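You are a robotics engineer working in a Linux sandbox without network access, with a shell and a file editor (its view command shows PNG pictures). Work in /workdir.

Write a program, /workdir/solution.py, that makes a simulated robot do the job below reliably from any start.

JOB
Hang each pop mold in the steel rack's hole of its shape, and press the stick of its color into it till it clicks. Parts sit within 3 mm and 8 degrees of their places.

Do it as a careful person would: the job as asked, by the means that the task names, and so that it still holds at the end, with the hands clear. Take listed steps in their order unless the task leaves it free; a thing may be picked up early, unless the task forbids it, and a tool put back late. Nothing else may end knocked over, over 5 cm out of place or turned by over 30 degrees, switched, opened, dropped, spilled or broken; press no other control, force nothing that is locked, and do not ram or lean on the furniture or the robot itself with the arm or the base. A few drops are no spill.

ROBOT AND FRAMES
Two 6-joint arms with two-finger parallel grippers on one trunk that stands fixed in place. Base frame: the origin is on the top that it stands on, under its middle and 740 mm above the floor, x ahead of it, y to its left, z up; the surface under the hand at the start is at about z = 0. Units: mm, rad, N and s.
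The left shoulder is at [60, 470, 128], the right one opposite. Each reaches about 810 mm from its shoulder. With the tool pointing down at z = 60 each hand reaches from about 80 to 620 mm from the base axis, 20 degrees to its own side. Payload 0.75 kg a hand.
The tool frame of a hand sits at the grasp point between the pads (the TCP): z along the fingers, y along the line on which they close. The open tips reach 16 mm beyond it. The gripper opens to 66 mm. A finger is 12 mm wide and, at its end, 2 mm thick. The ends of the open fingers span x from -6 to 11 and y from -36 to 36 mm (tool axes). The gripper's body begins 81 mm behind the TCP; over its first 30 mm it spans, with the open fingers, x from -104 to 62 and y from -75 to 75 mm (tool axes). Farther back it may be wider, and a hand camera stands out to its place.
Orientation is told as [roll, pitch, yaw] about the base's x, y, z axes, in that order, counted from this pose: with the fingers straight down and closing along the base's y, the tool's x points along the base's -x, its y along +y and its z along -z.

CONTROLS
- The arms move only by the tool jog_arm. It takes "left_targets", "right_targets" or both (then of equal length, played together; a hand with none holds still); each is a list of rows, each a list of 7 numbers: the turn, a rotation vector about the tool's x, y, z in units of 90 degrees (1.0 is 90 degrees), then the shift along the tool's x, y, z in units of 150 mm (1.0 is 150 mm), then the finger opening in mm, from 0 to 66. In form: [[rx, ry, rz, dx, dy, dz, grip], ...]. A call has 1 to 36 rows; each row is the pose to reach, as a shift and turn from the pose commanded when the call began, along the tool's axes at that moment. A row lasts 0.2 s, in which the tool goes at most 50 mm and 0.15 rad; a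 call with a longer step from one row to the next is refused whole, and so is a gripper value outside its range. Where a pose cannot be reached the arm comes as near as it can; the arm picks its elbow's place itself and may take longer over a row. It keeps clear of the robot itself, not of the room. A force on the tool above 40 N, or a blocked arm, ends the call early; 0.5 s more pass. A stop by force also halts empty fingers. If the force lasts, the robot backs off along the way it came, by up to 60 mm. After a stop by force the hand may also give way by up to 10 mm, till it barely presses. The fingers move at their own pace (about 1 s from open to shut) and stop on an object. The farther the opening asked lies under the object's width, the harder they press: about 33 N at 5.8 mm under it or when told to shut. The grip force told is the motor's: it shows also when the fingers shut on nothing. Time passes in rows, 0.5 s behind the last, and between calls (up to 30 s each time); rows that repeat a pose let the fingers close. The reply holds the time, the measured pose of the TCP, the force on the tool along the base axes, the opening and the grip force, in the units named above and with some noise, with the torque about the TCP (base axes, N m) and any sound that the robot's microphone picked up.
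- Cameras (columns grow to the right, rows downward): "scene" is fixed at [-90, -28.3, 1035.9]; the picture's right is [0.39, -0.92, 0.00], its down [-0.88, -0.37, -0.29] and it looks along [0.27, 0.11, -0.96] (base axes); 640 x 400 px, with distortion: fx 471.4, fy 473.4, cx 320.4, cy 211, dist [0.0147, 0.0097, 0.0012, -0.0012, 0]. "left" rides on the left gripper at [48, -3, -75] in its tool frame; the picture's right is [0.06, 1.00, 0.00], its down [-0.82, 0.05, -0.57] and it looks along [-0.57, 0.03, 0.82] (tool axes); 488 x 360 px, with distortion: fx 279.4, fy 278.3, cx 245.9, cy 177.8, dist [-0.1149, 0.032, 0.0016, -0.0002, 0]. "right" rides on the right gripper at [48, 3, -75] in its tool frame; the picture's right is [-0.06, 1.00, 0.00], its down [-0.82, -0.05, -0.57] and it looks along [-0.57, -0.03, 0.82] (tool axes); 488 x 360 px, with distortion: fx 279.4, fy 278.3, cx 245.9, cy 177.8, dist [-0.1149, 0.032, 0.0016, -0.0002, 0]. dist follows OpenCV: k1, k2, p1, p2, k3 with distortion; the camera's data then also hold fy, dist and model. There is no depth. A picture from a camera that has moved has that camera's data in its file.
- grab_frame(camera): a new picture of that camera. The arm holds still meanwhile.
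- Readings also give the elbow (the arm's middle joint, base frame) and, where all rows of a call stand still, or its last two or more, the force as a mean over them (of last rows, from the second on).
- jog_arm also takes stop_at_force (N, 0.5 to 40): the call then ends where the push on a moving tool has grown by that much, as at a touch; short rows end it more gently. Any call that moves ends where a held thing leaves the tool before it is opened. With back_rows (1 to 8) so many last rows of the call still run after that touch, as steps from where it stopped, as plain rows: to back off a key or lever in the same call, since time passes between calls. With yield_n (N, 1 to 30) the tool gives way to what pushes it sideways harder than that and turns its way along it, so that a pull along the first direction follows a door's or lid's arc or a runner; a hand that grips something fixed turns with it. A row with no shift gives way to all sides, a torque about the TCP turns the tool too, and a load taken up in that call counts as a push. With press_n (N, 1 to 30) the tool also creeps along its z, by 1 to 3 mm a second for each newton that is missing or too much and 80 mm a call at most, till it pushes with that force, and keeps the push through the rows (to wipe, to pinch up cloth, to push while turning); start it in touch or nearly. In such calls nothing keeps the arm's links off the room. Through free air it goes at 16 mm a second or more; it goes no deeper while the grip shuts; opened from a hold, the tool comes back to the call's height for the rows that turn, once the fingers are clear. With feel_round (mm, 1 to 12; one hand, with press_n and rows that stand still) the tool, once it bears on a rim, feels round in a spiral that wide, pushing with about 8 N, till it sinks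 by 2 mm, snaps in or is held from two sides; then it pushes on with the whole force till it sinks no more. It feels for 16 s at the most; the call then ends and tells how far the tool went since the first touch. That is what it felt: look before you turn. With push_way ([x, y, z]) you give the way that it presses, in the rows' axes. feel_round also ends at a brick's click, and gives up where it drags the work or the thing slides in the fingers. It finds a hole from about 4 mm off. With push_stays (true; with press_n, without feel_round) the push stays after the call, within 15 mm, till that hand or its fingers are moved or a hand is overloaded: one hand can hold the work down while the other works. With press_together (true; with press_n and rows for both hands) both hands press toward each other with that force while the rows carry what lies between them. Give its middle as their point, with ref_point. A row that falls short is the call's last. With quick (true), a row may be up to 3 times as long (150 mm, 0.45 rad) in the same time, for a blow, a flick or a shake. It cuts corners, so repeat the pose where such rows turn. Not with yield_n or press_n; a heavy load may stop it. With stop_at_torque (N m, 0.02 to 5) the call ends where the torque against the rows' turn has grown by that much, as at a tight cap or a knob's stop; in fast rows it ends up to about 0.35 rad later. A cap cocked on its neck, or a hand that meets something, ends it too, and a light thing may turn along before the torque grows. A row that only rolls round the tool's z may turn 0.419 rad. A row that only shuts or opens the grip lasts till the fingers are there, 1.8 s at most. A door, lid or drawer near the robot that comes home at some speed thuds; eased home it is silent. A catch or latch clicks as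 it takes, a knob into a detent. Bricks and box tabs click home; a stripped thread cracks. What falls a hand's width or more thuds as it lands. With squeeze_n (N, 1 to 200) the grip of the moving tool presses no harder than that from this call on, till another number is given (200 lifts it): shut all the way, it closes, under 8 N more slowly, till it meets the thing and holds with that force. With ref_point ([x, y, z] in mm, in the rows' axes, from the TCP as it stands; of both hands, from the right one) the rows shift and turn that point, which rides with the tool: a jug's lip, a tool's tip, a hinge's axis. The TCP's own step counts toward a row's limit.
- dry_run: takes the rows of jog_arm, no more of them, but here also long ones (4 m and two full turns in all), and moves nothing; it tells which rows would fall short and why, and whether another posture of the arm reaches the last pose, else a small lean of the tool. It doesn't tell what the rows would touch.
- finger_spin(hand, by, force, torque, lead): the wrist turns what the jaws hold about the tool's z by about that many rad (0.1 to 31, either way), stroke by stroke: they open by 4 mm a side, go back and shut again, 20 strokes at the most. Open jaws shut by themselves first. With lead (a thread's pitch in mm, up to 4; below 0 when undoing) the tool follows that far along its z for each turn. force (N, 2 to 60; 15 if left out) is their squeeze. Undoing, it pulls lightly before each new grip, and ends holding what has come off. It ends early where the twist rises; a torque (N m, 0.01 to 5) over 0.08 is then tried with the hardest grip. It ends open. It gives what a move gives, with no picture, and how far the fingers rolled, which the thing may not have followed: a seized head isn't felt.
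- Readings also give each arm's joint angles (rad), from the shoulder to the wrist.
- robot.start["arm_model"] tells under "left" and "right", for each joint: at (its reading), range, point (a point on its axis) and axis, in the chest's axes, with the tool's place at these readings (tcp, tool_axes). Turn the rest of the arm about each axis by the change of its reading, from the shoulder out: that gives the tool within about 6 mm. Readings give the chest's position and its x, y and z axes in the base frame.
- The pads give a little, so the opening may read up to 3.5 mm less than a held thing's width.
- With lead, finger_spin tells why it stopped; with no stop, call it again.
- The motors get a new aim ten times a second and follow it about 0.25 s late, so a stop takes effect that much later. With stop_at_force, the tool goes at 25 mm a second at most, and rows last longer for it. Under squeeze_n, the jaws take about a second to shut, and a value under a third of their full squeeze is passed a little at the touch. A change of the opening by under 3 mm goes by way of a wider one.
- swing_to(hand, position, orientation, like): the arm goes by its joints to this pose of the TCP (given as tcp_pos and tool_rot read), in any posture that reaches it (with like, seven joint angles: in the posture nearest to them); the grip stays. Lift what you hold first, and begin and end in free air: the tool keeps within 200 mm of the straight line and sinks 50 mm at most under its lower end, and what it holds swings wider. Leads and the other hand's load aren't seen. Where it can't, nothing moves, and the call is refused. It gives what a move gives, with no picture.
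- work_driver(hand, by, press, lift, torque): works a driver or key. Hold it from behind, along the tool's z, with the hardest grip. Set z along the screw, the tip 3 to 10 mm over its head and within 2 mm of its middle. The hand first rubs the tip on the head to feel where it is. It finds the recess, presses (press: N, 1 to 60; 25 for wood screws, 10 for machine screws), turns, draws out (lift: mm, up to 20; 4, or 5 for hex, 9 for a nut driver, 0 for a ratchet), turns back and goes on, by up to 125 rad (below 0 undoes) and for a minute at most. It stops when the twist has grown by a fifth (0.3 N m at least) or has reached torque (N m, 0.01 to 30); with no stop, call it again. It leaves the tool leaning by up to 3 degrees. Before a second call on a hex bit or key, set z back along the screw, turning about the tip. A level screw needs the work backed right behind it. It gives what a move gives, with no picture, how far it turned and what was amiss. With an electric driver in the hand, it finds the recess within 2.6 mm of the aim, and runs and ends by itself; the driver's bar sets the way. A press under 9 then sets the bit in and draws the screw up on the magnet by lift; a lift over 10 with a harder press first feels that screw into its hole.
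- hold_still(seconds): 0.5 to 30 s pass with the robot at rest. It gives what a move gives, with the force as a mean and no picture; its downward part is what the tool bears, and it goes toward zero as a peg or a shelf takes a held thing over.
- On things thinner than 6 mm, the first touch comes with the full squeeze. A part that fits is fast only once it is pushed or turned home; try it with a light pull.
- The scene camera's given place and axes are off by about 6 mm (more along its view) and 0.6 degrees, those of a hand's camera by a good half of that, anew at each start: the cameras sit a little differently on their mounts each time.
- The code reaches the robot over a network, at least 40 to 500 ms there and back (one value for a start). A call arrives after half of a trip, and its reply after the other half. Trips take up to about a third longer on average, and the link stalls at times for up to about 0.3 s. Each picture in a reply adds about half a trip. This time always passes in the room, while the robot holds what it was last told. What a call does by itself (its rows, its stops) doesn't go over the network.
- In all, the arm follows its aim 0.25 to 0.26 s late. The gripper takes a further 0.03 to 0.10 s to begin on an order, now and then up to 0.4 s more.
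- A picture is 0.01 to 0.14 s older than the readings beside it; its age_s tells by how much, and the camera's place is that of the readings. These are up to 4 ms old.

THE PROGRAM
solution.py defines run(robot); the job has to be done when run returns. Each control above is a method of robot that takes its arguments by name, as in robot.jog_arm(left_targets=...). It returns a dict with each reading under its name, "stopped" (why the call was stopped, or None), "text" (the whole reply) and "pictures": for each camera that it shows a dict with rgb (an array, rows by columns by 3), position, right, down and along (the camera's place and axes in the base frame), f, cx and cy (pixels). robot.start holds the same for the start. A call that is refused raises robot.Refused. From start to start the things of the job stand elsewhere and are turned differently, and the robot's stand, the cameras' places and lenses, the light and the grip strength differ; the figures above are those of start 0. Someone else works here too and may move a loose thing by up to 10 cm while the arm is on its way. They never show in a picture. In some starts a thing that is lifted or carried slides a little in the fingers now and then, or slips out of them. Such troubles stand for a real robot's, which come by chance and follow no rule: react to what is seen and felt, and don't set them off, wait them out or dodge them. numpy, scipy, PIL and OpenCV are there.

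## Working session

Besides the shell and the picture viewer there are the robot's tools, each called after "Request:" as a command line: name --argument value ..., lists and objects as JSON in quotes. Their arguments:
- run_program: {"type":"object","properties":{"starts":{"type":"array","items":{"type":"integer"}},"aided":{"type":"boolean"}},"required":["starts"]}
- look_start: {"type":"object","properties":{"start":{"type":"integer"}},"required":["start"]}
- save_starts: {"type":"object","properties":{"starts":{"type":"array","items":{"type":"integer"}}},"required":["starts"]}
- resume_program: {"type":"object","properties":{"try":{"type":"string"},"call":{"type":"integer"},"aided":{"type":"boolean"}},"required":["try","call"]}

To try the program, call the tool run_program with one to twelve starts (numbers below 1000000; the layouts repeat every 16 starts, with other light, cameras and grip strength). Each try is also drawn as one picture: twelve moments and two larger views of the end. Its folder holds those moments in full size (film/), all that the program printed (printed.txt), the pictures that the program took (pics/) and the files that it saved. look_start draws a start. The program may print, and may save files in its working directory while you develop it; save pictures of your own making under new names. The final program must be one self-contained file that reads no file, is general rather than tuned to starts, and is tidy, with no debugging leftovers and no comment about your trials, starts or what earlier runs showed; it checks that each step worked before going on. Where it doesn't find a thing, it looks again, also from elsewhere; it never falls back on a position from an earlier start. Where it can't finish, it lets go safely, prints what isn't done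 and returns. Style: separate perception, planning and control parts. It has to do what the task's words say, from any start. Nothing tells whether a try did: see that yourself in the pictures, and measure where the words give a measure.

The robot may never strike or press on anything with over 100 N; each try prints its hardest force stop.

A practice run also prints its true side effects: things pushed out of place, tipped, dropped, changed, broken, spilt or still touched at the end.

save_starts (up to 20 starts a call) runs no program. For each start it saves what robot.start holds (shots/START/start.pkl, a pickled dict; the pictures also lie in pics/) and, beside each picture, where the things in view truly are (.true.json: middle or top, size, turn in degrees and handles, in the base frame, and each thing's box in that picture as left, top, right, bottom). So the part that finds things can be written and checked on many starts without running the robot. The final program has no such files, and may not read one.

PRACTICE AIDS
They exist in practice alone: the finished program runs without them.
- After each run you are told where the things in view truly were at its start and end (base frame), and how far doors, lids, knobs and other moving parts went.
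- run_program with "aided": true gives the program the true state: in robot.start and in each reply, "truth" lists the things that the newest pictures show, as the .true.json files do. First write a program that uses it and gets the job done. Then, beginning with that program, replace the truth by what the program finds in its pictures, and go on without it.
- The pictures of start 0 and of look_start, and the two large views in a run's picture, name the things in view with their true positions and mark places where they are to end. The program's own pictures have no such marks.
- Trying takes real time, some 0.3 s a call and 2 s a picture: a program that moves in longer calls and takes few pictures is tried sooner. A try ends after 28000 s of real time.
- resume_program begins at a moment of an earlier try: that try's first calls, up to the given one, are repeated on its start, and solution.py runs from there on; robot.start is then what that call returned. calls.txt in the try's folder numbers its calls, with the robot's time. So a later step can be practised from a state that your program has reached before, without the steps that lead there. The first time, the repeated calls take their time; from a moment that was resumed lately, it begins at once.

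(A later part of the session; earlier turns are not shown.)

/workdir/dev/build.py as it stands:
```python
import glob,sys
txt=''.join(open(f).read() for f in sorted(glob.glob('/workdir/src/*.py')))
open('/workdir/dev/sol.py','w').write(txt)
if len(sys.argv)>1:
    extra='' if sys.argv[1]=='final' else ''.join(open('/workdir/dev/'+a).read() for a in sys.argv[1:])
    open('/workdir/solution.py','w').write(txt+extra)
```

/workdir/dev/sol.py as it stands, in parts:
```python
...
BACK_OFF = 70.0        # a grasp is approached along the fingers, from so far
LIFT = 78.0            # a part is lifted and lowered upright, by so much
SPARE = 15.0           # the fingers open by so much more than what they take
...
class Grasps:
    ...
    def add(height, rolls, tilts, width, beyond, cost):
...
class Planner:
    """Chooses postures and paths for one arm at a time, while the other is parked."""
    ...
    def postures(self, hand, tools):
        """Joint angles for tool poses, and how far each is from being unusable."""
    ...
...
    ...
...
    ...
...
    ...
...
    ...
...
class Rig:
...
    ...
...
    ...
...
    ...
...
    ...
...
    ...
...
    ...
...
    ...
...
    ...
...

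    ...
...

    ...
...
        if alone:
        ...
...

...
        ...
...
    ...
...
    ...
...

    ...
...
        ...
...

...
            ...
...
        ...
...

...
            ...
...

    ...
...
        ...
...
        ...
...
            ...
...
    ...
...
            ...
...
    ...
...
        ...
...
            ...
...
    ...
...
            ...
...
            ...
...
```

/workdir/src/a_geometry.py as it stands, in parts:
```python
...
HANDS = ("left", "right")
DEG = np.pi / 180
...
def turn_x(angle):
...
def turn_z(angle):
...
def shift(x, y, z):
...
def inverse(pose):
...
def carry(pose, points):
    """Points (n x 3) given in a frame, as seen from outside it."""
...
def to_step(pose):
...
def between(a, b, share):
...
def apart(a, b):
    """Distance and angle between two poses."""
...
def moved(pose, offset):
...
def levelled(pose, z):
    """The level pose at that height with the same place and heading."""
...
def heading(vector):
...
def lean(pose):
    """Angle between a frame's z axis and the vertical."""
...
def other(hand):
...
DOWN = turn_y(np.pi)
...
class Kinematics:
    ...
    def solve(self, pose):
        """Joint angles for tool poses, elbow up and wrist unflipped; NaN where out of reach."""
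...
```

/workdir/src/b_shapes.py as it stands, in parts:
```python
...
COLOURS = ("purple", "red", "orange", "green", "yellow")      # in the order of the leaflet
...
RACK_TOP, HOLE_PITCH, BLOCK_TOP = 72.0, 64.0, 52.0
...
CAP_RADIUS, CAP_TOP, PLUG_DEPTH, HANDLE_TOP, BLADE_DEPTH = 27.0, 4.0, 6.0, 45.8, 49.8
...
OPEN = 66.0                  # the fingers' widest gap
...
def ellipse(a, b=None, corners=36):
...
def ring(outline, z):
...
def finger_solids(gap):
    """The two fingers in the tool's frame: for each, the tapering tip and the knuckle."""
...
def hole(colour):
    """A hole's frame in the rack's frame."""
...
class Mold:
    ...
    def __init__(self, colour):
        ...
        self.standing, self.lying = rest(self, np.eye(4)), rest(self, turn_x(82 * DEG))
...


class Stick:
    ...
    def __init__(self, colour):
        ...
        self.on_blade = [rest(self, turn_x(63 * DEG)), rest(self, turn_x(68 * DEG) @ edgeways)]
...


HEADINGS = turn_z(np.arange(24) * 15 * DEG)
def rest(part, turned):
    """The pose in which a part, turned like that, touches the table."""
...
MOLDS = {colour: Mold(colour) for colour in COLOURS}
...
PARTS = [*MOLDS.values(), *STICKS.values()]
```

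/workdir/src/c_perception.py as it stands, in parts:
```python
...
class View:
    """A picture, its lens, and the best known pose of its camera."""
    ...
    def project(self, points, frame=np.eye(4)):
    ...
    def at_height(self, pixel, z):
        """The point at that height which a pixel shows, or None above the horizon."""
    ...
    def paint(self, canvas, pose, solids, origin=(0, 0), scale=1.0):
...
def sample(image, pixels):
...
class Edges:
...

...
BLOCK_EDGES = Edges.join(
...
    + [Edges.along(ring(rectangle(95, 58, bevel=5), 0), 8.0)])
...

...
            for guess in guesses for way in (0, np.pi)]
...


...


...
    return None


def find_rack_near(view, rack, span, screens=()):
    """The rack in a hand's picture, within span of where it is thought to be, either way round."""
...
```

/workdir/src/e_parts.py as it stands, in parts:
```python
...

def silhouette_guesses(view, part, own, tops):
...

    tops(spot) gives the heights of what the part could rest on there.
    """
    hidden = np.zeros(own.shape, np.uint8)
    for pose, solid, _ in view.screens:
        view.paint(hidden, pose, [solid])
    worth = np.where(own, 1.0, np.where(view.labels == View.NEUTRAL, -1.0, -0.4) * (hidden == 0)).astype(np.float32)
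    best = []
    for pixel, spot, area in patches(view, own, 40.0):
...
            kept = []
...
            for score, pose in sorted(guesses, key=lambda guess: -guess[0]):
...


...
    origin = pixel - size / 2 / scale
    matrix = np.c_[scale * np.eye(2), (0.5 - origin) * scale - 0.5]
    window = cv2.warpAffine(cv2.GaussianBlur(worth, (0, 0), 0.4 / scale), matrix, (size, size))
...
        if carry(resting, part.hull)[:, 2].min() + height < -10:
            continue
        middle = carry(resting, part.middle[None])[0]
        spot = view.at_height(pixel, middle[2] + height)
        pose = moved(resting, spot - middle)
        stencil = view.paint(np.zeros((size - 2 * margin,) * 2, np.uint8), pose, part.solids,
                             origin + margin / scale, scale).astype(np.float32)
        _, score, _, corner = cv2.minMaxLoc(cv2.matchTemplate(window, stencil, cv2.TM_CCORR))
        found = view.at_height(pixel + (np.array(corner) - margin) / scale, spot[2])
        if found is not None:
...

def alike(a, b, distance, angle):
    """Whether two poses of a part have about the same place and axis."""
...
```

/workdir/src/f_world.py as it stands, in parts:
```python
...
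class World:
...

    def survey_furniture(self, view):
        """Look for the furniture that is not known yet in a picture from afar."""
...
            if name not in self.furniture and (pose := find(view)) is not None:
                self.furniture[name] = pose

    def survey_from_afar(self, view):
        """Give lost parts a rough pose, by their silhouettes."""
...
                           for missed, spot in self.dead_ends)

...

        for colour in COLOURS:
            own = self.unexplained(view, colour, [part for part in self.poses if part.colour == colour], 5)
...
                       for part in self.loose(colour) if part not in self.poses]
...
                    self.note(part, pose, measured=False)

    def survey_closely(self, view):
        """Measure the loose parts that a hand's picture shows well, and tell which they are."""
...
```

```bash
        low, high = (points - radii[:, None]).min(1), (points + radii[:, None]).max(1)
        for pose, solid in self.world.solids(without):
            corners = carry(pose, solid.corners)
            close = ((low - self.HORIZON < corners.max(0)) & (high + self.HORIZON > corners.min(0))).all(1)
            if close.any():
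                local = carry(inverse(pose), points[close].reshape(-1, 3))
                distances = solid.distance(local, 2 * self.HORIZON).reshape(close.sum(), -1)
                gaps[close] = np.minimum(gaps[close], (distances - radii).min(1))
        return np.minimum(gaps, self.HORIZON)

    # ---------------------------------------------------------------------------------
    # Paths

    def steps(self, hand, corners, pace, turn):
        """Postures along straight lines in joint space, at most so far apart at the tool."""
        out = [np.asarray(corners[0])[None]]
        for a, b in zip(corners, corners[1:]):
            tools = self.calibration.tool(hand, np.linspace(a, b, 13))
            distance, angle = np.max([apart(*pair) for pair in zip(tools, tools[1:])], axis=0) * 12
            out.append(np.linspace(a, b, int(max(distance / pace, angle / turn)) + 2)[1:])
        return np.concatenate(out)

    def path(self, hand, start, goal, gap, margin=22.0):
        """The corners of a path between two postures that keeps clear of everything, or None."""
        ends = self.clearance(hand, np.array([start, goal]), gap)
        best, least = None, np.inf
        for vias in self._detours(hand, start, goal):
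            corners = [start, *vias, goal]
            q = self.steps(hand, corners, 12, 0.1)
            gaps = self.clearance(hand, q, gap)
            rise = 2.0 * np.arange(len(q)) - 1
            shortfall = (np.minimum(margin, np.minimum(ends[0] + rise, ends[1] + rise[::-1])) - gaps).max()
            if shortfall <= 0:
                return corners
            if shortfall < least and gaps.min() > min(5, ends.min() - 3):
                best, least = corners, shortfall
        return best

    def _detours(self, hand, start, goal):
        def usable(tools):
            q, leeway = self.postures(hand, np.asarray(tools))
            return list(q[leeway > 0.02])

        def above(q):
            tool = self.calibration.tool(hand, q)
            inward = unit((self.calibration.arms[hand].shoulder - tool[:3, 3]) * [1, 1, 0])
            return [[via] for via in usable([moved(tool, inward * drawn + (0, 0, raised))
                                             for raised, drawn in ((50, 0), (110, 0), (110, 70), (40, 70))])]

        side = self.calibration.arms[hand].side
        hubs = usable([shift(x, y * side, z) @ DOWN for x, y, z in
                       ((280, 250, 260), (260, 400, 300), (330, 150, 220), (200, 200, 280))])
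        middles = [[]] + [[np.r_[hub[:5], roll]] for hub in hubs for roll in (start[5], goal[5])]
        choices = [a + b + c for a, b, c in itertools.product([[]] + above(start), middles, [[]] + above(goal))]
        return sorted(choices, key=lambda vias: np.abs(np.diff([start, *vias, goal], axis=0))[:, :5].sum())[:120]

    # ---------------------------------------------------------------------------------
    # Places to look from

    def viewpoints(self, hand, target, distances, turns, columns=(0.0,)):
        """Usable postures that put the target in the free upper band of the hand's picture."""
        seat = self.calibration.seat(hand)
        tools = []
        for column, distance in itertools.product(columns, distances):
            aim = carry(seat, distance * unit(np.array([[column, -0.33, 1]])))[0]
            tools.append(shift(*target) @ turns @ shift(*-aim))
        tools = np.concatenate(tools)
        q, leeway = self.postures(hand, tools)
        usable = (leeway > 0.1) & (tools[:, 2, 3] > 130)
        return q[usable], tools[usable] @ seat

    def look(self, hand, view, points, like, slant, gap, without=(), distances=(175, 220), turn=None):
        """A posture close to `like` that shows the points well, from about that slant off the vertical.

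        The view lends its lens and its screens; turn is a tool orientation to try before the usual ones.
        """
        target = points.mean(0)
        turns = LOOK_TURNS if turn is None else np.concatenate([[turn], LOOK_TURNS])
        columns = (0.0, -0.45, 0.45) if view.load else (0.0,)
        q, cameras = self.viewpoints(hand, target, distances, turns, columns)
        sights = cameras[:, :3, 3] - target
        costs = (((np.arccos(unit(sights)[:, 2]) - slant) / (18 * DEG)) ** 2 + np.linalg.norm(sights, axis=1) / 120
                 + np.abs(q - like) @ [2, 2, 2, 1, 1, 0.6])
        order = np.argsort(costs)[:400]
        gaps = self.clearance(hand, q[order], gap)
        screens = self.world.screens(target, without)
        best, least = None, np.inf
        for index in order[gaps > 18][:120]:
            if costs[index] > least:
                break
            hidden = 1 - view.moved_to(cameras[index]).unscreened(points, np.eye(4), screens).mean()
            if costs[index] + 10 * hidden < least and hidden < 0.7:
                best, least = q[index], costs[index] + 10 * hidden
        return best

    def calibration_look(self, hand, taken, first):
        """A posture that shows the rack and differs most from those taken; the first ones keep well away."""
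        rack = self.world.furniture["rack"]
        targets = carry(rack, np.array([[x, 0, 0] for x in (-70, 0, 70)], float))
        found = [self.viewpoints(hand, target, (270,) if first else (185, 240), LOOK_TURNS) for target in targets]
        q, cameras = (np.concatenate(column) for column in zip(*found))
        eyes = carry(inverse(rack), cameras[:, :3, 3])
        crosswise = np.abs(cameras[:, :3, 0] @ rack[:3, 0])
        good = (np.abs(eyes[:, 1]) < 0.75 * eyes[:, 2]) & (crosswise > (0.8 if first else 0.4))
        good[good] = self.clearance(hand, q[good], OPEN) > (38 if first else 25)
        if not good.any():
            return None
        q, eyes = q[good], eyes[good]
        novelty = np.min([np.abs(q - before) @ [2, 2, 2, 2, 2, 0.5] for before in taken] + [np.full(len(q), 3.0)], axis=0)
        return q[np.argmax(novelty - np.linalg.norm(eyes[:, :2], axis=1) / (60 if first else 400))]

    # ---------------------------------------------------------------------------------
    # Getting a part home, if need be by setting it down and taking it anew

    def route(self, part, shunned=()):
        """The next leg for a part: (hand, tool pose in its frame, width, where to put it, whether that is home).

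        shunned holds (hand, tool pose) that have failed. None if there is no way.
        """
        best = None
        for stage, good_enough in enumerate((5.0, 30.0, np.inf)):
            found = self._route(part, self._stopovers(part, stage), shunned)
            if found and (best is None or found[0] < best[0]):
                best = found
            if best and best[0] < good_enough:
                break
        return best and best[1]

    def _stopovers(self, part, stage):
        """Resting poses on free spots of the table, and a cost for each. Later stages offer more."""
        if stage == 0:
            return np.zeros((0, 4, 4)), np.zeros(0)
        if isinstance(part, Mold):
            ways = [(part.standing, 0)] + [(part.lying @ roll, 2) for roll in HEADINGS[::2] if stage == 2]
        else:
            lying = list(zip(part.on_blade + part.on_handle, (0, 1.5, 0, 1)))[:2 * stage]
            ways = [(pose @ turn_z(flip), cost) for pose, cost in lying for flip in (0, np.pi)]
        spots = np.array(list(itertools.product(range(40, 560, 15), range(-450, 451, 15), [15.0])))
        room = np.min([solid.distance(carry(inverse(pose), spots + (0, 0, z)), 100)
                       for pose, solid in self.world.solids([part]) for z in (0, 40)], axis=0)
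        needed = 40 if isinstance(part, Mold) and stage == 1 else 58
        chosen = []
        for index in np.argsort(np.abs(spots[:, 1]) / 8 - np.minimum(room, 100)):
            if room[index] > needed and all(np.linalg.norm(spots[index] - spots[i]) > 50 for i in chosen):
                chosen.append(index)
        chosen = chosen[:40 if len(ways) < 9 else 14]
        poses = [shift(*spots[i, :2], 0) @ HEADINGS[::2] @ way for i in chosen for way, _ in ways]
        costs = [cost + 3 * max(0, 1 - (room[i] - needed) / 40) for i in chosen for _, cost in ways]
        return np.array(poses).reshape(-1, 4, 4), np.repeat(costs, 12)

    def _route(self, part, stopovers, shunned):
        """Cheapest chain of legs, by dynamic programming; collisions are checked only where they matter."""
        hold, grasps = self.world.hold, self.grasps[part]
        homes = self.world.home(part) @ turn_z(np.arange(part.symmetry) * 2 * np.pi / part.symmetry)
        start = np.eye(4) if hold else squared_up(part, self.world.poses[part])
        if hold:
            grasps = Grasps(np.concatenate([[hold.grasp], grasps.poses]),
                            np.r_[hold.width, grasps.widths], np.r_[0, grasps.costs])
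        places = np.concatenate([[start], homes, stopovers[0]])
        is_home = (np.arange(len(places)) >= 1) & (np.arange(len(places)) <= len(homes))
        fee = np.r_[np.inf, np.full(len(homes), np.inf), 4 + stopovers[1]]
        costs = np.array([self._reach_costs(hand, places, grasps, shunned) for hand in HANDS])
        costs[:, is_home] += np.where(grasps.tilts < 47 * DEG, (grasps.tilts / (32 * DEG)) ** 2, np.inf)
        checked = np.isinf(costs)
        if hold:
            costs[:, 0], checked[:, 0] = np.inf, True
            costs[HANDS.index(hold.hand), 0, 0] = 0
        while True:
            to_go = np.where(is_home, 0, np.inf)
            so_far = np.where(np.arange(len(places)) == 0, 0, np.inf)
            for _ in range(3 if len(stopovers[0]) else 1):
                onward = (costs + to_go[:, None]).min(1)
                to_go = np.where(is_home, 0, fee + (costs + onward[:, None]).min((0, 2)))
                held = (costs + so_far[:, None]).min(1)
                so_far[1:] = (fee + (costs + held[:, None]).min((0, 2)))[1:]
            total = (costs[:, 0] + onward).min()
            through = costs + np.minimum(so_far[:, None] + onward[:, None], held[:, None] + to_go[:, None])
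            through[checked] = np.inf
            if np.isinf(total):
                return None
            if through.min() > total + 1e-6:
                break
            next_up = np.argpartition(through.ravel(), min(400, through.size - 1))[:400]
            sides, rows, columns = np.unravel_index(next_up[np.isfinite(through.ravel()[next_up])], costs.shape)
            for side, hand in enumerate(HANDS):
                k, g = rows[sides == side], columns[sides == side]
                costs[side, k, g] += self._crowding_costs(hand, part, places[k] @ grasps.poses[g], grasps.widths[g])
                checked[side, k, g] = True
        side, g = np.unravel_index((costs[:, 0] + onward).argmin(), onward.shape)
        k = (costs[side, :, g] + to_go).argmin()
        return total, Leg(HANDS[side], start, grasps.poses[g], grasps.widths[g], places[k], bool(is_home[k]))

    def _reach_costs(self, hand, places, grasps, shunned):
        """For each place and grasp: how awkward it is for the arm, whatever stands in the way."""
        slant = np.arccos(np.clip(-places[:, 2, :3] @ grasps.poses[:, :3, 2].T, -1, 1))
        askew = np.abs(places[:, 2, :3] @ grasps.poses[:, :3, 1].T)
        k, g = np.nonzero((slant < 63 * DEG) & (askew < 0.35))
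        tools = places[k] @ grasps.poses[g]
        q, leeway = self.postures(hand, np.array([tools, tools @ shift(0, 0, -BACK_OFF), moved(tools, (0, 0, LIFT))]))
        usable = (leeway.min(0) > 0.06) & (np.abs(q - q[0]).max((0, 2)) < 0.9)
        cost = (grasps.costs[g] + (slant[k, g] / (42 * DEG)) ** 2 + (askew[k, g] / 0.2) ** 2
                + 1.5 * np.clip(1 - leeway.min(0) / 0.35, 0, 1) ** 2 + 0.03 * np.abs(np.nan_to_num(q[0, :, 5])))
        for side, failed in shunned:
            nearness = np.linalg.norm(tools[:, :3, 3] - failed[:3, 3], axis=1) / 25
            nearness += np.linalg.norm(tools[:, :3, :3] - failed[:3, :3], axis=(1, 2)) / 0.6
            cost += 5 * np.clip(1 - nearness, 0, 1) * (side == hand)
        costs = np.full(slant.shape, np.inf)
        costs[k[usable], g[usable]] = cost[usable]
        return costs

    def _crowding_costs(self, hand, part, tools, widths):
        """What the open hand's nearness to other things adds, as it comes to these poses and leaves them."""
        if not len(tools):
            return np.zeros(0)
        poses = [tools, *(tools @ shift(0, 0, -share * BACK_OFF) for share in (0.4, 1)),
                 *(moved(tools, (0, 0, share * LIFT)) for share in (0.4, 1))]
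        q, _ = self.postures(hand, np.concatenate(poses))
        gaps = np.tile(np.minimum(widths + SPARE, OPEN), len(poses))
        room = self.clearance(hand, np.nan_to_num(q), gaps, [part], loaded=False).reshape(len(poses), -1).min(0)
        return np.where(room > 1.5, 3 * np.clip(1 - room / 14, 0, 1) ** 2, np.inf)


@dataclass
class Leg:
    """One move of a part: which hand takes it from where and how, and where it puts it."""
    hand: str
    start: np.ndarray
    grasp: np.ndarray
    width: float
    place: np.ndarray
    home: bool


LOOK_TURNS = np.array([turn_z(yaw * DEG) @ turn_y(pitch * DEG) @ turn_x(roll * DEG) @ DOWN
                       for yaw in range(0, 360, 20) for pitch in (-30, -12, 5, 18, 35) for roll in (-25, 0, 25)])
E
cat > src/h_control.py <<'E'


# =====================================================================================
# Control: moving the soft arms
# =====================================================================================

class Setback(Exception):
    """A step did not work out. The job looks again and tries anew."""


class Rig:
    """The robot's controls, in terms of postures and true tool poses.

    The joints stick until their aim is some way ahead. So each move leads every joint by that
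    much, and takes the lead back once the joint is there.
    """

    STICTION = np.array([5.0, 9.0, 5.0, 1.6, 2.0, 3.2]) * 1e-3
    ROWS = 33

    def __init__(self, robot):
        self.robot, self.state = robot, robot.start
        chest = np.array(self.state["chest position"], float)
        self.arms = {hand: Kinematics(self.state["arm_model"][hand], chest) for hand in HANDS}
        self.opening = {hand: OPEN for hand in HANDS}

    def read(self, hand):
        """The tool's pose as the motors tell it."""
        roll, pitch, yaw = self.state[f"{hand}_tool_rot"]
        return shift(*self.state[f"{hand}_tcp_pos"]) @ turn_z(yaw) @ turn_y(pitch) @ turn_x(roll) @ DOWN

    def joints(self, hand):
        """The joint readings; those reckoned from the tool's pose are the finer ones."""
        coarse = np.array(self.state[f"{hand}_joint angles"])[Kinematics.JOINTS]
        fine = self.arms[hand].solve(self.read(hand))
        return fine if (np.abs(fine - coarse) < 0.05).all() else coarse

    def gap(self, hand):
        return self.state[f"{hand}_finger_gap"]

    def picture(self, camera):
        return self.robot.grab_frame(camera=camera)["pictures"][camera]

    def jog(self, hand, changes, **options):
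        """Play changes of the tool's pose, each counted from where the call begins."""
        rows = [[*(to_step(change) / np.repeat([np.pi / 2, 150], 3)).tolist(), float(self.opening[hand])]
                for change in changes]
        try:
            self.state = self.robot.jog_arm(**{f"{hand}_targets": rows}, **options)
        except self.robot.Refused as refusal:
            raise Setback(f"the {hand} arm refused a move: {refusal}") from None
        return self.state

    def play(self, hand, postures):
        """Go through postures, one a row."""
        start = self.joints(hand)
        lead, aims = np.zeros(6), []
        for step, posture in zip(np.diff([start, *postures], axis=0), postures):
            lead = np.where(np.abs(step) * len(postures) > 5e-4, np.sign(step) * self.STICTION, lead)
            aims.append(posture + lead)
        tools = self.arms[hand].tool(np.array([start, *aims, aims[-1], aims[-1], postures[-1]]))
        stopped = self.jog(hand, inverse(tools[0]) @ tools[1:])["stopped"]
        if stopped:
            raise Setback(f"the {hand} arm was stopped: {stopped}")

    def miss(self, hand, goal):
        """How far the fingertips and what lies just beyond them are from where a posture has them."""
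        marks = np.array([[0, 0, 60], [25, 0, 10], [-25, 0, 10]], float)
        here, there = carry(self.arms[hand].tool(np.array([self.joints(hand), goal])), marks)
        return np.linalg.norm(here - there, axis=1).max()

    def follow(self, hand, postures):
        """Go along a path of postures that begins at the present one."""
        for first in range(1, len(postures), self.ROWS):
            stretch = postures[first:first + self.ROWS]
            drift = self.joints(hand) - postures[first - 1]
            self.play(hand, stretch + drift * np.clip(1 - np.arange(1, len(stretch) + 1) / min(len(stretch), 5), 0, 1)[:, None])
            if self.miss(hand, stretch[-1]) > 30:
                raise Setback(f"the {hand} arm fell short")

    def settle(self, hand, goal, tolerance, tries=5):
        """Nudge the arm onto a nearby posture; tells how far off it stays."""
        for _ in range(tries):
            miss = self.miss(hand, goal)
            if miss < tolerance:
                break
            self.play(hand, np.linspace(self.joints(hand), goal, int(miss / 10) + 2)[1:])
        return self.miss(hand, goal)

    def grip(self, hand, opening):
        """Move the fingers and wait till they rest."""
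        self.opening[hand] = float(np.clip(opening, 0, OPEN))
        for _ in range(3):
            before = self.gap(hand)
            self.jog(hand, [np.eye(4)] * 2)
            if abs(self.gap(hand) - before) < 0.5 or abs(self.gap(hand) - opening) < 1.5:
                break
E
python3 - <<'E'
s=open('/workdir/src/c_perception.py').read()
s=s.replace('''    def mask(self, colour):''','''    def moved_to(self, pose):
        """The same camera, hand and load at another pose, to work out what it would see."""
        twin, change = copy.copy(self), pose @ inverse(self.pose)
        twin.pose = pose
        twin.screens = [(change @ place, solid, margin) for place, solid, margin in self.screens]
        twin.load = self.load and (change @ self.load[0], self.load[1])
        return twin

    def mask(self, colour):''')
open('/workdir/src/c_perception.py','w').write(s)
s=open('/workdir/src/a_geometry.py').read()
s=s.replace("import itertools\n","import copy\nimport itertools\n")
open('/workdir/src/a_geometry.py','w').write(s)
E
python3 dev/build.py; cd dev; cat > q1.py <<'E'
# offline: scene survey + planner feasibility on the saved starts
from off import *
import json
def T(s):
    D={}
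    for c in ['scene','left','right']:
        for t in json.load(open(f'/workdir/shots/{s}/pics/000_{c}.true.json'))['things']: D[t['name'].replace(' pop','')]=t
    return D
for s in map(int,sys.argv[1:]):
    st=pickle.load(open(f'/workdir/shots/{s}/start.pkl','rb')); t=T(s); t0=time.time()
    w=World(); v=View(st['pictures']['scene']); w.survey_furniture(v); t1=time.time(); w.survey_from_afar(v)
    out=[]
    for k,n in dict(rack='steel mold rack',block='drying block',leaflet='ice leaflet',carton='pop bag carton').items():
        p=w.furniture.get(k)
        if p is not None and k=='leaflet': p=p@shift(0,96.5,0)
        out.append(f"{k} {'-' if p is None else (p[:2,3]-t[n]['centre'][:2]).round().tolist()+[round((heading(p[:3,0])/DEG-t[n]['yaw']+180)%360-180)] if n in t else p[:2,3].round()}{'' if n in t else '?'}")
    print(s,round(t1-t0,1),round(time.time()-t1,1),*out)
    print('    ',*[f"{p.name[0]}{p.name.split()[1][0]}:"+('-' if p not in w.poses else 'X' if p.name not in t else f"{np.linalg.norm(carry(w.poses[p],p.middle[None])[0,:2]-t[p.name]['centre'][:2]):.0f}/{lean(w.poses[p])/DEG-t[p.name]['tilt']:.0f}")+('' if p.name in t else '?') for p in PARTS])
E
python3 q1.py 0 1 2 3 4 5 6 7 8 9 10 11 12 13 14 15
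```

```text
0 7.0 2.2 rack [4.0, -2.0, 0] block [4.0, -2.0, 0] leaflet - carton -?
     pm:565/180 rm:4/0 om:5/0 gm:8/0 ym:7/0 ps:587/0 rs:4/0 os:3/0 gs:12/-2 ys:7/0
1 5.4 2.2 rack [-8.0, 15.0, 0] block [-7.0, 15.0, 0] leaflet [4.0, 5.0, 0] carton [676. 510.]?
     pm:- rm:20/0 om:20/0 gm:- ym:22/0 ps:687/-53 rs:12/0 os:15/-2 gs:407/0 ys:22/0
2 3.8 1.6 rack [4.0, 10.0, 0] block [7.0, 9.0, 0] leaflet [11.0, -1.0, 1] carton [686. 506.]?
     pm:534/180 rm:11/0 om:13/0 gm:23/180 ym:13/0 ps:570/0 rs:17/-6 os:16/0 gs:20/-6 ys:9/0
3 4.9 1.6 rack [9.0, -6.0, 0] block [8.0, -8.0, -1] leaflet [16.0, -25.0, -1] carton [694. 584.]?
     pm:38/180 rm:24/180 om:- gm:29/180 ym:17/0 ps:8/-6 rs:18/0 os:12/0 gs:- ys:11/0
4 6.0 1.8 rack [7.0, -11.0, 0] block [10.0, -10.0, 0] leaflet [20.0, -16.0, -1] carton [758. 655.]?
     pm:15/0 rm:14/0 om:11/0 gm:16/0 ym:42/82 ps:19/-53 rs:23/0 os:12/63 gs:13/-6 ys:21/0
5 5.0 1.7 rack [-4.0, 8.0, 0] block [-1.0, 3.0, 1] leaflet [11.0, 9.0, 0] carton [16.0, 43.0, 97]
     pm:44/82 rm:13/0 om:24/0 gm:62/82 ym:24/0 ps:6/110 rs:5/0 os:14/0 gs:12/-2 ys:6/0
6 4.7 1.4 rack [2.0, -8.0, 1] block [3.0, -7.0, 1] leaflet [6.0, -18.0, 1] carton [-0.0, -11.0, 97]
     pm:12/180 rm:- om:12/0 gm:352/180 ym:10/0 ps:5/-6 rs:743/-53 os:7/0 gs:368/-53 ys:12/0
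7 6.6 1.6 rack [-1.0, 6.0, 0] block [3.0, 6.0, 0] leaflet [3.0, -3.0, 0] carton [603. 543.]?
     pm:7/0 rm:6/0 om:7/0 gm:- ym:4/0 ps:1/-6 rs:8/-3 os:3/0 gs:424/53 ys:12/1
8 6.4 1.5 rack [2.0, 4.0, 0] block [-19.0, 247.0, -180] leaflet [624.  31.]? carton [676. 595.]?
     pm:51/82 rm:47/82 om:- gm:49/82 ym:17/0 ps:11/-3 rs:8/42 os:X? gs:15/-6 ys:11/0
9 8.9 2.4 rack [-9.0, 11.0, 0] block [-9.0, 12.0, 0] leaflet [-3.0, 1.0, 0] carton -?
     pm:17/0 rm:512/0 om:16/0 gm:15/0 ym:17/0 ps:13/-6 rs:565/59 os:13/0 gs:16/46 ys:20/0
10 5.2 1.6 rack [-11.0, 9.0, 0] block [-183.0, 856.0, -174] leaflet [-9.0, -3.0, 0] carton [660. 488.]?
     pm:13/0 rm:14/0 om:14/0 gm:- ym:13/0 ps:15/-6 rs:12/0 os:14/0 gs:334/63 ys:15/0
11 12.1 2.6 rack [-9.0, -1.0, 0] block [-8.0, -1.0, 0] leaflet [-7.0, -12.0, 1] carton [649. 382.]?
     pm:12/0 rm:12/0 om:13/0 gm:- ym:10/0 ps:6/2 rs:11/0 os:12/-53 gs:588/0 ys:14/-0
12 9.0 1.8 rack [9.0, -2.0, 0] block [9.0, -3.0, 0] leaflet [21.0, -16.0, 0] carton [674. 509.]?
     pm:- rm:12/0 om:19/0 gm:11/0 ym:23/180 ps:536/-46 rs:11/-3 os:15/-53 gs:7/-6 ys:18/0
13 9.3 3.5 rack [-16.0, -2.0, 0] block [-18.0, -1.0, 0] leaflet [-17.0, -16.0, 0] carton [655. 583.]?
     pm:- rm:19/0 om:16/0 gm:13/180 ym:6/180 ps:345/0 rs:15/0 os:22/0 gs:20/-6 ys:-
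14 4.5 2.0 rack [-9.0, 9.0, 0] block [-10.0, 8.0, 0] leaflet [-2.0, -4.0, 0] carton [666. 389.]?
     pm:- rm:16/0 om:- gm:- ym:12/0 ps:766/0 rs:15/0 os:17/0 gs:14/-6 ys:11/-53
15 6.9 2.0 rack [7.0, -1.0, 0] block [10.0, -3.0, 0] leaflet [14.0, -16.0, 1] carton [692. 499.]?
     pm:- rm:6/180 om:8/0 gm:27/180 ym:9/0 ps:15/0 rs:- os:17/0 gs:15/-6 ys:13/-6
```

```bash
cd /workdir && python3 - <<'E'
s=open('src/b_shapes.py').read()
s=s.replace('''        self.rests = [self.standing, rest(self, turn_x(np.pi)), *(HEADINGS @ self.lying)]
''','''        self.rests = [(1.0, self.standing), (0.8, rest(self, turn_x(np.pi)))]
        self.rests += [(0.85, pose) for pose in HEADINGS @ self.lying]
''')
s=s.replace('''        self.rests = [*(HEADINGS[:12:3] @ shift(0, 0, PLUG_DEPTH))]
        for lying in self.on_handle + self.on_blade[:1]:
            self.rests += list(HEADINGS @ lying)
''','''        self.rests = [(0.95, pose) for pose in HEADINGS[:12:3] @ shift(0, 0, PLUG_DEPTH)]
        for odds, lying in zip((1.0, 0.9, 0.97), self.on_handle + self.on_blade):
            self.rests += [(odds, pose) for pose in HEADINGS @ lying]
''')
open('src/b_shapes.py','w').write(s)
s=open('src/e_parts.py').read()
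a=s.index('def silhouette_guesses');b=s.index('def alike')
s=s[:a]+'''def silhouette_guesses(view, part, own, tops):
    """Resting poses whose silhouettes best cover patches of a mask, best first, with their scores.

    tops(spot) gives the heights of what the part could rest on there.
    """
    hidden = np.zeros(own.shape, np.uint8)
    for pose, solid, _ in view.screens:
        view.paint(hidden, pose, [solid])
    worth = np.where(own, 1.0, np.where(view.labels == View.NEUTRAL, -1.0, -0.4) * (hidden == 0)).astype(np.float32)
    best = []
    for pixel, spot, area in patches(view, own, 40.0):
        if 350 < area < 25000:
            kept = []
            guesses = patch_guesses(view, part, worth, pixel, spot, area, tops(spot))
            for score, pose in sorted(guesses, key=lambda guess: -guess[0]):
                if len(kept) < 4 and not any(alike(pose, known, 20, 25 * DEG) for _, known in kept):
                    kept.append((score, pose))
            best += kept
    return sorted(best, key=lambda guess: -guess[0])


def patch_guesses(view, part, worth, pixel, spot, area, heights):
    """Slide the silhouette of each resting pose over one patch."""
    size, margin, per_mm = 130, 22, 0.55
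    scale = per_mm * np.linalg.norm(spot - view.pose[:3, 3]) / view.focal[0]
    origin = pixel - size / 2 / scale
    matrix = np.c_[scale * np.eye(2), (0.5 - origin) * scale - 0.5]
    window = cv2.warpAffine(cv2.GaussianBlur(worth, (0, 0), 0.4 / scale), matrix, (size, size))
    for (odds, resting), height in itertools.product(part.rests, heights):
        if carry(resting, part.hull)[:, 2].min() + height < -10:
            continue
        middle = carry(resting, part.middle[None])[0]
        spot = view.at_height(pixel, middle[2] + height)
        pose = moved(resting, spot - middle)
        stencil = view.paint(np.zeros((size - 2 * margin,) * 2, np.uint8), pose, part.solids,
                             origin + margin / scale, scale).astype(np.float32)
        _, score, _, corner = cv2.minMaxLoc(cv2.matchTemplate(window, stencil, cv2.TM_CCORR))
        found = view.at_height(pixel + (np.array(corner) - margin) / scale, spot[2])
        if found is not None:
            covered = max(stencil.sum(), 1)
            score *= odds * (0.9 if height and lean(pose) > 0.1 else 1)
            yield score / np.clip(area * per_mm ** 2, covered, 1.6 * covered), moved(pose, found - spot)


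'''+s[b:]
open('src/e_parts.py','w').write(s)
s=open('src/f_world.py').read()
a=s.index('    def survey_furniture');b=s.index('    def survey_closely')
s=s[:a]+'''    def survey_furniture(self, view):
        """Look for the furniture that is not known yet in a picture from afar."""
        finders = dict(rack=find_rack, block=find_block, leaflet=find_leaflet, carton=find_carton)
        for name, find in finders.items():
            if name not in self.furniture and (pose := find(view)) is not None:
                self.furniture[name] = pose

    def survey_from_afar(self, view):
        """Give lost parts a rough pose, by their silhouettes."""
        def fresh(part, pose):
            return not any(part is missed and np.linalg.norm(pose[:2, 3] - spot[:2]) < 45
                           for missed, spot in self.dead_ends)

        def separate(choice):
            middles = [carry(pose, part.middle[None]) for _, part, pose in choice if pose is not None]
            return len(middles) < 2 or np.linalg.norm(middles[0] - middles[1]) > 45

        for colour in COLOURS:
            own = self.unexplained(view, colour, [part for part in self.poses if part.colour == colour], 5)
            options = [[(0.25, part, None)] + [(score, part, pose) for score, pose
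                                               in silhouette_guesses(view, part, own, self.tops) if fresh(part, pose)]
                       for part in self.loose(colour) if part not in self.poses]
            choices = filter(separate, itertools.product(*options))
            for _, part, pose in max(choices, key=lambda choice: sum(option[0] for option in choice)):
                if pose is not None:
                    self.note(part, pose, measured=False)

'''+s[b:]
open('src/f_world.py','w').write(s)
s=open('src/c_perception.py').read()
a=s.index('def find_plate');b=s.index('def find_rack_near')
s=s[:a]+'''def plate_fits(view, edges, z):
    """Likely poses of the rack's or the block's top anywhere on the table, from afar, best first."""
    guesses = search_level(view, edges[::2], z, (280, 0), (300, 600), np.arange(0, 360, 3) * DEG, keep=10)
    fits = [fit_plate(view, edges, guess @ turn_z(way), level_at(z, 8), (4, 3, 2, 1.5))
            for guess in guesses for way in (0, np.pi)]
    return sorted(fits, key=lambda fit: -fit.support)


def find_rack(view):
    fit = plate_fits(view, RACK_EDGES, RACK_TOP)[0]
    return levelled(fit.pose, RACK_TOP) if fit.support > 0.5 * len(RACK_EDGES) else None


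def find_block(view):
    """The block's pose, or None. Most of its holes must show, darker than its top."""
    holes = ring(BLOCK_HOLES, 0)
    for fit in plate_fits(view, BLOCK_EDGES, BLOCK_TOP):
        inside, *beside = (sample(view.grey, view.project(holes + (step, 0, 0), fit.pose)[None])[0]
                           for step in (0, -17, 17))
        if fit.support > 0.5 * len(BLOCK_EDGES) and (inside < np.min(beside, axis=0) - 0.25).sum() >= 3:
            return levelled(fit.pose, BLOCK_TOP)
    return None


'''+s[b:]
s=s.replace('''BLOCK_EDGES = Edges.join(
    [Edges.along(ring(ellipse(8, corners=12) + (33 * i, -32 if i % 2 else 32), 0), 4.0) for i in range(-2, 3)]''','''BLOCK_HOLES = np.array([(33 * i, -32 if i % 2 else 32) for i in range(-2, 3)], float)
BLOCK_EDGES = Edges.join(
    [Edges.along(ring(ellipse(8, corners=12) + middle, 0), 4.0) for middle in BLOCK_HOLES]''')
open('src/c_perception.py','w').write(s)
E
cat > src/i_job.py <<'E'


# =====================================================================================
# Control: looking and moving with the room in mind
# =====================================================================================

def trace(*words):
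    pass


class Worker:
    """Moves one arm at a time along planned paths, and takes pictures with true camera poses."""

    def __init__(self, robot):
        self.rig, self.world = Rig(robot), World()
        views = {hand: View(robot.start["pictures"][hand]) for hand in HANDS}
        seats = {hand: inverse(self.rig.read(hand)) @ views[hand].told for hand in HANDS}
        self.calibration = Calibration(self.rig.arms, seats)
        self.planner = Planner(self.calibration, self.world)
        self.scene_error = np.eye(4)
        self.lens = views
        for hand in HANDS:
            self.sight_fingers(hand, views[hand])

    def sight_fingers(self, hand, view):
        fit = fit_fingers(view, view.pose @ inverse(self.calibration.seat(hand)), self.rig.gap(hand))
        if fit.quality > 0.5:
            self.calibration.add_fingers(hand, view.pose, fit)

    def tool(self, hand):
        return self.calibration.tool(hand, self.rig.joints(hand))

    def posed(self, hand, view):
        """Give a hand's picture the camera's true pose, and what screens it."""
        tool, hold = self.tool(hand), self.world.hold
        view.pose = tool @ self.calibration.seat(hand)
        view.screens = [(tool, solid, 2.0) for solid in finger_solids(self.rig.gap(hand))]
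        view.load = (tool @ inverse(hold.grasp), hold.part.solids) if hold and hold.hand == hand else None
        return view

    def view(self, hand):
        return self.posed(hand, View(self.rig.picture(hand)))

    def scene(self):
        view = View(self.rig.picture("scene"))
        view.pose = self.scene_error @ view.told
        return view

    def park_posture(self, hand, swing=0.0):
        shoulder = self.rig.arms[hand].shoulder
        side = self.rig.arms[hand].side
        return self.calibration.joints(hand, shift(*shoulder) @ turn_z(-side * swing) @ shift(210, -20 * side, 190) @ DOWN)

    def park(self, hand, swing=0.0):
        goal = self.park_posture(hand, swing)
        if self.rig.miss(hand, goal) > 40:
            self.travel(hand, goal, alone=False)

    def travel(self, hand, goal, tolerance=None, alone=True):
        """Go to a posture by a free path. The other arm is parked first."""
        if alone:
            self.park(other(hand))
        corners = self.planner.path(hand, self.rig.joints(hand), goal, self.rig.gap(hand))
        if corners is None:
            raise Setback(f"no free path for the {hand} arm")
        self.rig.follow(hand, self.planner.steps(hand, corners, 30, 0.11))
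        if tolerance:
            self.rig.settle(hand, goal, tolerance)

    def glide(self, hand, tool, tolerance=1.0, pace=9.0):
        """Move the tool in a straight line to a true pose; tells how far off it stays."""
        start = self.tool(hand)
        distance, angle = apart(start, tool)
        shares = np.linspace(0, 1, int(max(distance / pace, angle / 0.06)) + 2)
        q, leeway = self.planner.postures(hand, np.array([between(start, tool, share) for share in shares]))
        if leeway.min() < -0.05 or not np.isfinite(q).all():
            raise Setback(f"the {hand} arm cannot go straight there")
        self.rig.follow(hand, q)
        return self.rig.settle(hand, q[-1], tolerance, tries=4 if self.rig.miss(hand, q[-1]) < 5 else 1)

    def look_at(self, hand, points, like=None, slant=0.0, **options):
        """A picture of some points from a posture near `like`, or None if the hand cannot get one."""
        like = self.rig.joints(hand) if like is None else like
        goal = self.planner.look(hand, self.posed(hand, self.lens[hand]), points, like, slant,
                                 self.rig.gap(hand), **options)
        if goal is None:
            return None
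        self.travel(hand, goal)
        return self.view(hand)

    def hands_for(self, spot):
        """Both hands, the one with the nearer shoulder first."""
        return sorted(HANDS, key=lambda hand: np.linalg.norm(self.rig.arms[hand].shoulder[:2] - spot[:2]))


# =====================================================================================
# The job
# =====================================================================================

class Job(Worker):
    """Molds first, in the leaflet's order, then the sticks."""

    def do(self):
        self.look_at_room()
        self.calibrate()
        for part in PARTS:
            self.bring_home(part)

    # ---------------------------------------------------------------------------------
    # Getting to know the room

    def look_at_room(self):
        """Find everything roughly with the scene camera, moving the arms out of its way."""
        world = self.world
        first = View(self.rig.robot.start["pictures"]["scene"])
        world.survey_furniture(first)
        views = []
        for swings in ((0, 0), (0.9, -1.0), (0.5, 0.9)):
            for hand, swing in zip(HANDS, swings):
                self.park(hand, swing)
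            views.append(self.scene())
            world.survey_furniture(views[-1])
            world.survey_from_afar(views[-1])
            if len(world.poses) == len(PARTS) and {"rack", "block", "leaflet"} <= set(world.furniture):
                break
        world.survey_from_afar(first)
        trace("room", {name: pose[:2, 3] for name, pose in world.furniture.items()}, len(views),
              {part.name: (pose[:3, 3], round(lean(pose) / DEG)) for part, pose in world.poses.items()})
        if "rack" not in world.furniture:
            raise Setback("the rack was not found")

    def calibrate(self):
        """Show the rack to each hand from several postures, and solve for what the readings miss."""
        world, calibration = self.world, self.calibration
        rough = world.furniture["rack"]
        calibration.rack_stands_at(rough)
        for hand in self.hands_for(rough[:3, 3]):
            taken, good = [], 0
            while good < 7 and len(taken) < 12:
                goal = self.planner.calibration_look(hand, taken, first=good < 2)
                if goal is None:
                    break
                taken.append(goal)
                self.travel(hand, goal)
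                view, rack = self.view(hand), calibration.rack
                fit = fit_plate(view, RACK_EDGES, rack, near(rack, 2 * DEG, 10), (8, 6, 4, 3, 2, 2))
                if good < 2 or fit.quality < 0.75:
                    fit = find_rack_near(view, rack, 60 if good < 2 else 120)
                trace("cal", hand, fit.count, fit.quality, to_step(inverse(rack) @ fit.pose) / np.repeat([DEG, 1], 3))
                if fit.quality < 0.7 or fit.support < 70:
                    continue
                if good >= 3 and np.linalg.norm(fit.pose[:2, 3] - rack[:2, 3]) > 12:
                    calibration.rack_stands_at(fit.pose)
                calibration.add_rack(hand, self.rig.joints(hand), view.pose, fit)
                calibration.solve()
                world.furniture["rack"] = calibration.rack
                good += 1
            if good < 3:
                raise Setback(f"the {hand} hand got no good look at the rack")
        x, y, angle = calibration.racks[0]
        self.scene_error = shift(x, y, RACK_TOP) @ turn_z(angle) @ inverse(rough)
        world.correct(self.scene_error)
        world.furniture["rack"] = calibration.rack
        trace("calibrated", calibration.racks, [errors / np.r_[[DEG] * 9, [1] * 6] for errors in calibration.errors.values()])

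    def find(self, part):
        """Measure a part from close by. It is sought from afar, then all over the table, if it is not there."""
        world = self.world
        for attempt in range(8):
            if part not in world.poses:
                self.search(part, attempt)
            if part not in world.poses:
                continue
            pose = world.poses[part]
            upright_stick = isinstance(part, Stick) and lean(pose) < 30 * DEG
            for hand, slant in itertools.product(self.hands_for(pose[:3, 3]), (35 if upright_stick else 5, 25)):
                view = self.look_at(hand, carry(pose, part.hull), slant=slant * DEG, without=[part])
                if view is not None:
                    if part in world.survey_closely(view):
                        trace("found", part.name, hand, world.poses[part][:3, 3], round(lean(world.poses[part]) / DEG))
                        return
                    if part not in world.poses or not world.unexplained(view, part.colour, [], 0).any():
                        break
            trace("not found", part.name, pose[:3, 3])
            world.dead_ends.append((part, pose[:3, 3]))
            world.forget(part)
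        raise Setback(f"the {part.name} was not found")

    def search(self, part, attempt):
        for swings in ((0, 0), (0.9, -1.0), (0.5, 0.9)):
            for hand, swing in zip(HANDS, swings):
                self.park(hand, swing)
            self.world.survey_from_afar(self.scene())
            if part in self.world.poses:
                return

    # ---------------------------------------------------------------------------------
    # One part

    def bring_home(self, part):
        world = self.world
        shunned = []
        for _ in range(8):
            try:
                if world.hold is None:
                    self.find(part)
                    if self.is_home(part):
                        world.placed.add(part)
                        return True
                    self.pick(part, shunned)
                self.put(part, shunned)
            except Setback as setback:
                trace("SETBACK", part.name, setback)
        return False

    def is_home(self, part):
        offset = inverse(self.world.home(part)) @ self.world.poses[part]
        sector = 2 * np.pi / part.symmetry
        twist = abs((heading(offset[:3, 0]) + sector / 2) % sector - sector / 2)
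        trace("home?", part.name, offset[:3, 3], round(lean(offset) / DEG, 1), round(twist / DEG, 1))
        return np.linalg.norm(offset[:3, 3]) < 3 and lean(offset) < 5 * DEG

    def pick(self, part, shunned):
        world, rig = self.world, self.rig
        leg = self.planner.route(part, shunned)
        if leg is None:
            raise Setback(f"no way to take the {part.name}")
        hand, tool = leg.hand, leg.start @ leg.grasp
        trace("pick", part.name, hand, "slant", round(180 - lean(tool) / DEG), "tilt", round(180 - lean(leg.grasp) / DEG),
              leg.width, "to", leg.place[:3, 3], round(lean(leg.place) / DEG), leg.home)
        self.park(other(hand))
        self.travel(hand, self.calibration.joints(hand, tool @ shift(0, 0, -BACK_OFF)), tolerance=3)
        before = world.poses[part]
        if part not in world.survey_closely(self.view(hand)) or not alike(before, world.poses[part], 6, 10 * DEG):
            raise Setback(f"the {part.name} is not where it was")
        change = world.poses[part][:3, 3] - before[:3, 3]
        tool = moved(tool, change)
        rig.grip(hand, leg.width + SPARE)
        misses = [self.glide(hand, tool @ shift(0, 0, -25), 1.2), self.glide(hand, tool, 1.0)]
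        if misses[-1] > 3.5:
            self.glide(hand, tool @ shift(0, 0, -BACK_OFF), 5)
            shunned.append((hand, tool))
            raise Setback(f"the fingers did not get round the {part.name}")
        rig.grip(hand, 0)
        trace("  gripped", change, misses, rig.gap(hand), rig.state[f"{hand}_grasp_force"])
        world.forget(part)
        world.hold = Hold(hand, part, leg.grasp, leg.width)
        self.glide(hand, moved(tool, (0, 0, LIFT)), 4)
        self.check_hold()

    def check_hold(self):
        """Measure how the part sits in the fingers."""
        hold = self.world.hold
        view = self.view(hold.hand)
        view.load = None
        grasp = measure_grasp(view, self.tool(hold.hand), hold)
        if grasp is None:
            self.world.hold = None
            self.rig.grip(hold.hand, OPEN)
            raise Setback(f"the {hold.part.name} is not in the fingers")
        trace("  hold", self.rig.gap(hold.hand), to_step(inverse(grasp) @ hold.grasp) / np.repeat([DEG, 1], 3))
        hold.grasp = grasp

    def put(self, part, shunned):
        world, rig, hold = self.world, self.rig, self.world.hold
        hand = hold.hand
        leg = self.planner.route(part, shunned)
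        if leg is None:
            raise Setback(f"no place for the {part.name}")
        place = leg.place
        trace("put", part.name, place[:3, 3], leg.home)
        if leg.home:
            twist = inverse(world.home(part)) @ place
            hover = moved(place @ hold.grasp, (0, 0, LIFT))
            self.look_at_home(part, hand, hover)
            place = world.home(part) @ twist
        self.travel(hand, self.calibration.joints(hand, moved(place @ hold.grasp, (0, 0, LIFT))), tolerance=2)
        self.check_hold()
        tool = place @ hold.grasp
        if not leg.home:
            misses = [self.glide(hand, moved(tool, (0, 0, height)), 1.0) for height in (20, 1)]
        elif isinstance(part, Mold):
            misses = [self.glide(hand, moved(tool, (0, 0, height)), 0.7) for height in (70, 45, 20, 0.5)]
        else:
            misses = [self.glide(hand, moved(tool, (0, 0, height)), 0.6) for height in (60, 25, 9)]
            self.press(hand, tool)
        trace("  down", np.array(misses), (self.tool(hand) - tool)[:3, 3], rig.state[f"{hand}_contact_force"])
        rig.grip(hand, hold.width + SPARE)
        world.hold = None
        world.note(part, place, measured=True)
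        self.glide(hand, self.tool(hand) @ shift(0, 0, -BACK_OFF), 5)
        rig.grip(hand, OPEN)

    def look_at_home(self, part, hand, hover):
        world = self.world
        like = self.calibration.joints(hand, hover)
        turn = moved(hover, -hover[:3, 3])
        if isinstance(part, Mold):
            spots = RACK_EDGES.points[np.abs(RACK_EDGES.points[:, 0] - hole(part.colour)[0, 3]) < 50]
            view = self.look_at(hand, carry(world.furniture["rack"], spots[::3]), like, 15 * DEG, without=["rack"], turn=turn)
            rack = view and world.sight_rack(view)
            if rack is None:
                raise Setback("the rack is not where it was")
            trace("  rack", to_step(inverse(world.furniture["rack"]) @ rack) / np.repeat([DEG, 1], 3))
            world.move_rack(levelled(rack, rack[2, 3]))
        else:
            mold = MOLDS[part.colour]
            view = self.look_at(hand, carry(world.poses[mold], mold.openings[0][::2]), like, 15 * DEG, without=[mold], turn=turn)
            fit = view and track_part(view, mold, world.poses[mold], world.screens(world.poses[mold][:3, 3], [mold]))
            if not fit or fit.quality < 0.5:
                raise Setback(f"the {mold.name} is not where it was")
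            trace("  mold", fit.quality, fit.share, (fit.pose - world.poses[mold])[:3, 3])
            world.poses[mold] = fit.pose

    def press(self, hand, tool):
        down = (-self.tool(hand)[2, :3]).tolist()
        for force in (10, 20, 30):
            reply = self.rig.jog(hand, [np.eye(4)] * 8, press_n=force, push_way=down)
            trace("  press", force, (self.tool(hand) - tool)[:3, 3], reply[f"{hand}_contact_force"], reply["stopped"],
                  [line for line in reply["text"].split("\n") if not line.startswith(("left", "right", "time", "chest", "truth"))])
            if "click" in reply["text"]:
                break


def run(robot):
    Job(robot).do()
E
cat > dev/dbg.py <<'E'


# ---- dev only
import pickle, time, traceback
np.set_printoptions(precision=1, suppress=True, linewidth=250)
LOG = []
JOB = []
def trace(*words):
    with open('say.txt', 'a') as f:
        print(len(LOG), *[round(float(w), 2) if isinstance(w, float) else w for w in words], file=f)
class Tap:
    def __init__(s, robot): s.r = robot; s.start = robot.start; s.Refused = robot.Refused
    def __getattr__(s, name):
        def call(**k):
            r = getattr(s.r, name)(**k)
            e = dict(r); e.pop('truth', None); e.pop('pictures', None)
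            LOG.append((name, k, e)); return r
        return call
VIEWS = []
_view = Worker.view
def _logged_view(self, hand):
    p = self.rig.picture(hand); v = self.posed(hand, View(p)); w = self.world
    VIEWS.append(dict(n=len(LOG), hand=hand, p=p, pose=v.pose, tool=self.tool(hand), gap=self.rig.gap(hand), furniture=dict(w.furniture),
                      poses={q.name: x for q, x in w.poses.items()}, measured=[q.name for q in w.measured], placed=[q.name for q in w.placed],
                      hold=w.hold and (w.hold.hand, w.hold.part.name, w.hold.grasp, w.hold.width)))
    return v
Worker.view = _logged_view
_init = Worker.__init__
def _logged_init(self, robot):
    JOB.append(self); _init(self, robot)
Worker.__init__ = _logged_init
_run = run
def run(robot):
    t0 = time.time()
    try:
        _run(Tap(robot))
    except Exception:
        trace(traceback.format_exc()); print(traceback.format_exc()[-600:])
    finally:
        c = JOB[0].calibration
        pickle.dump(dict(log=LOG, views=VIEWS, errors=c.errors, seats=c.seats), open('log.pkl', 'wb'))
        trace('real', round(time.time() - t0), 'cpu', round(time.process_time()), 'sim', JOB[0].rig.state['time'])
E
python3 dev/build.py dbg.py; cd dev; python3 q1.py 0 2 5 6 8 10
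```

```text
0 4.6 1.7 rack [4.0, -2.0, 0] block [4.0, -2.0, 0] leaflet - carton -?
     pm:5/0 rm:4/0 om:5/0 gm:8/0 ym:7/0 ps:10/0 rs:4/0 os:3/0 gs:12/-2 ys:7/0
2 2.4 1.1 rack [4.0, 10.0, 0] block [7.0, 9.0, 0] leaflet [11.0, -1.0, 1] carton [686. 506.]?
     pm:14/0 rm:11/0 om:13/0 gm:11/0 ym:13/0 ps:15/0 rs:17/-53 os:16/0 gs:- ys:7/7
5 2.7 1.1 rack [-4.0, 7.0, 0] block [-1.0, 3.0, 1] leaflet [11.0, 9.0, 0] carton [16.0, 43.0, 97]
     pm:15/0 rm:13/0 om:24/0 gm:22/0 ym:24/0 ps:8/0 rs:5/0 os:14/0 gs:642/5 ys:6/0
6 2.5 1.0 rack [2.0, -8.0, 1] block [-0.0, 26.0, -179] leaflet [6.0, -18.0, 1] carton [-0.0, -11.0, 97]
     pm:8/0 rm:11/0 om:12/0 gm:360/0 ym:10/0 ps:5/-6 rs:- os:7/0 gs:368/-53 ys:12/0
8 3.3 1.8 rack [2.0, 4.0, 0] block - leaflet [624.  31.]? carton [676. 595.]?
     pm:13/0 rm:14/0 om:17/0 gm:13/0 ym:17/0 ps:834/50 rs:324/49 os:X? gs:16/0 ys:11/0
10 2.0 1.7 rack [-11.0, 8.0, 0] block - leaflet [-9.0, -3.0, 0] carton [660. 488.]?
     pm:13/0 rm:14/0 om:14/0 gm:38/0 ym:13/0 ps:14/0 rs:12/0 os:14/0 gs:335/116 ys:15/0
```

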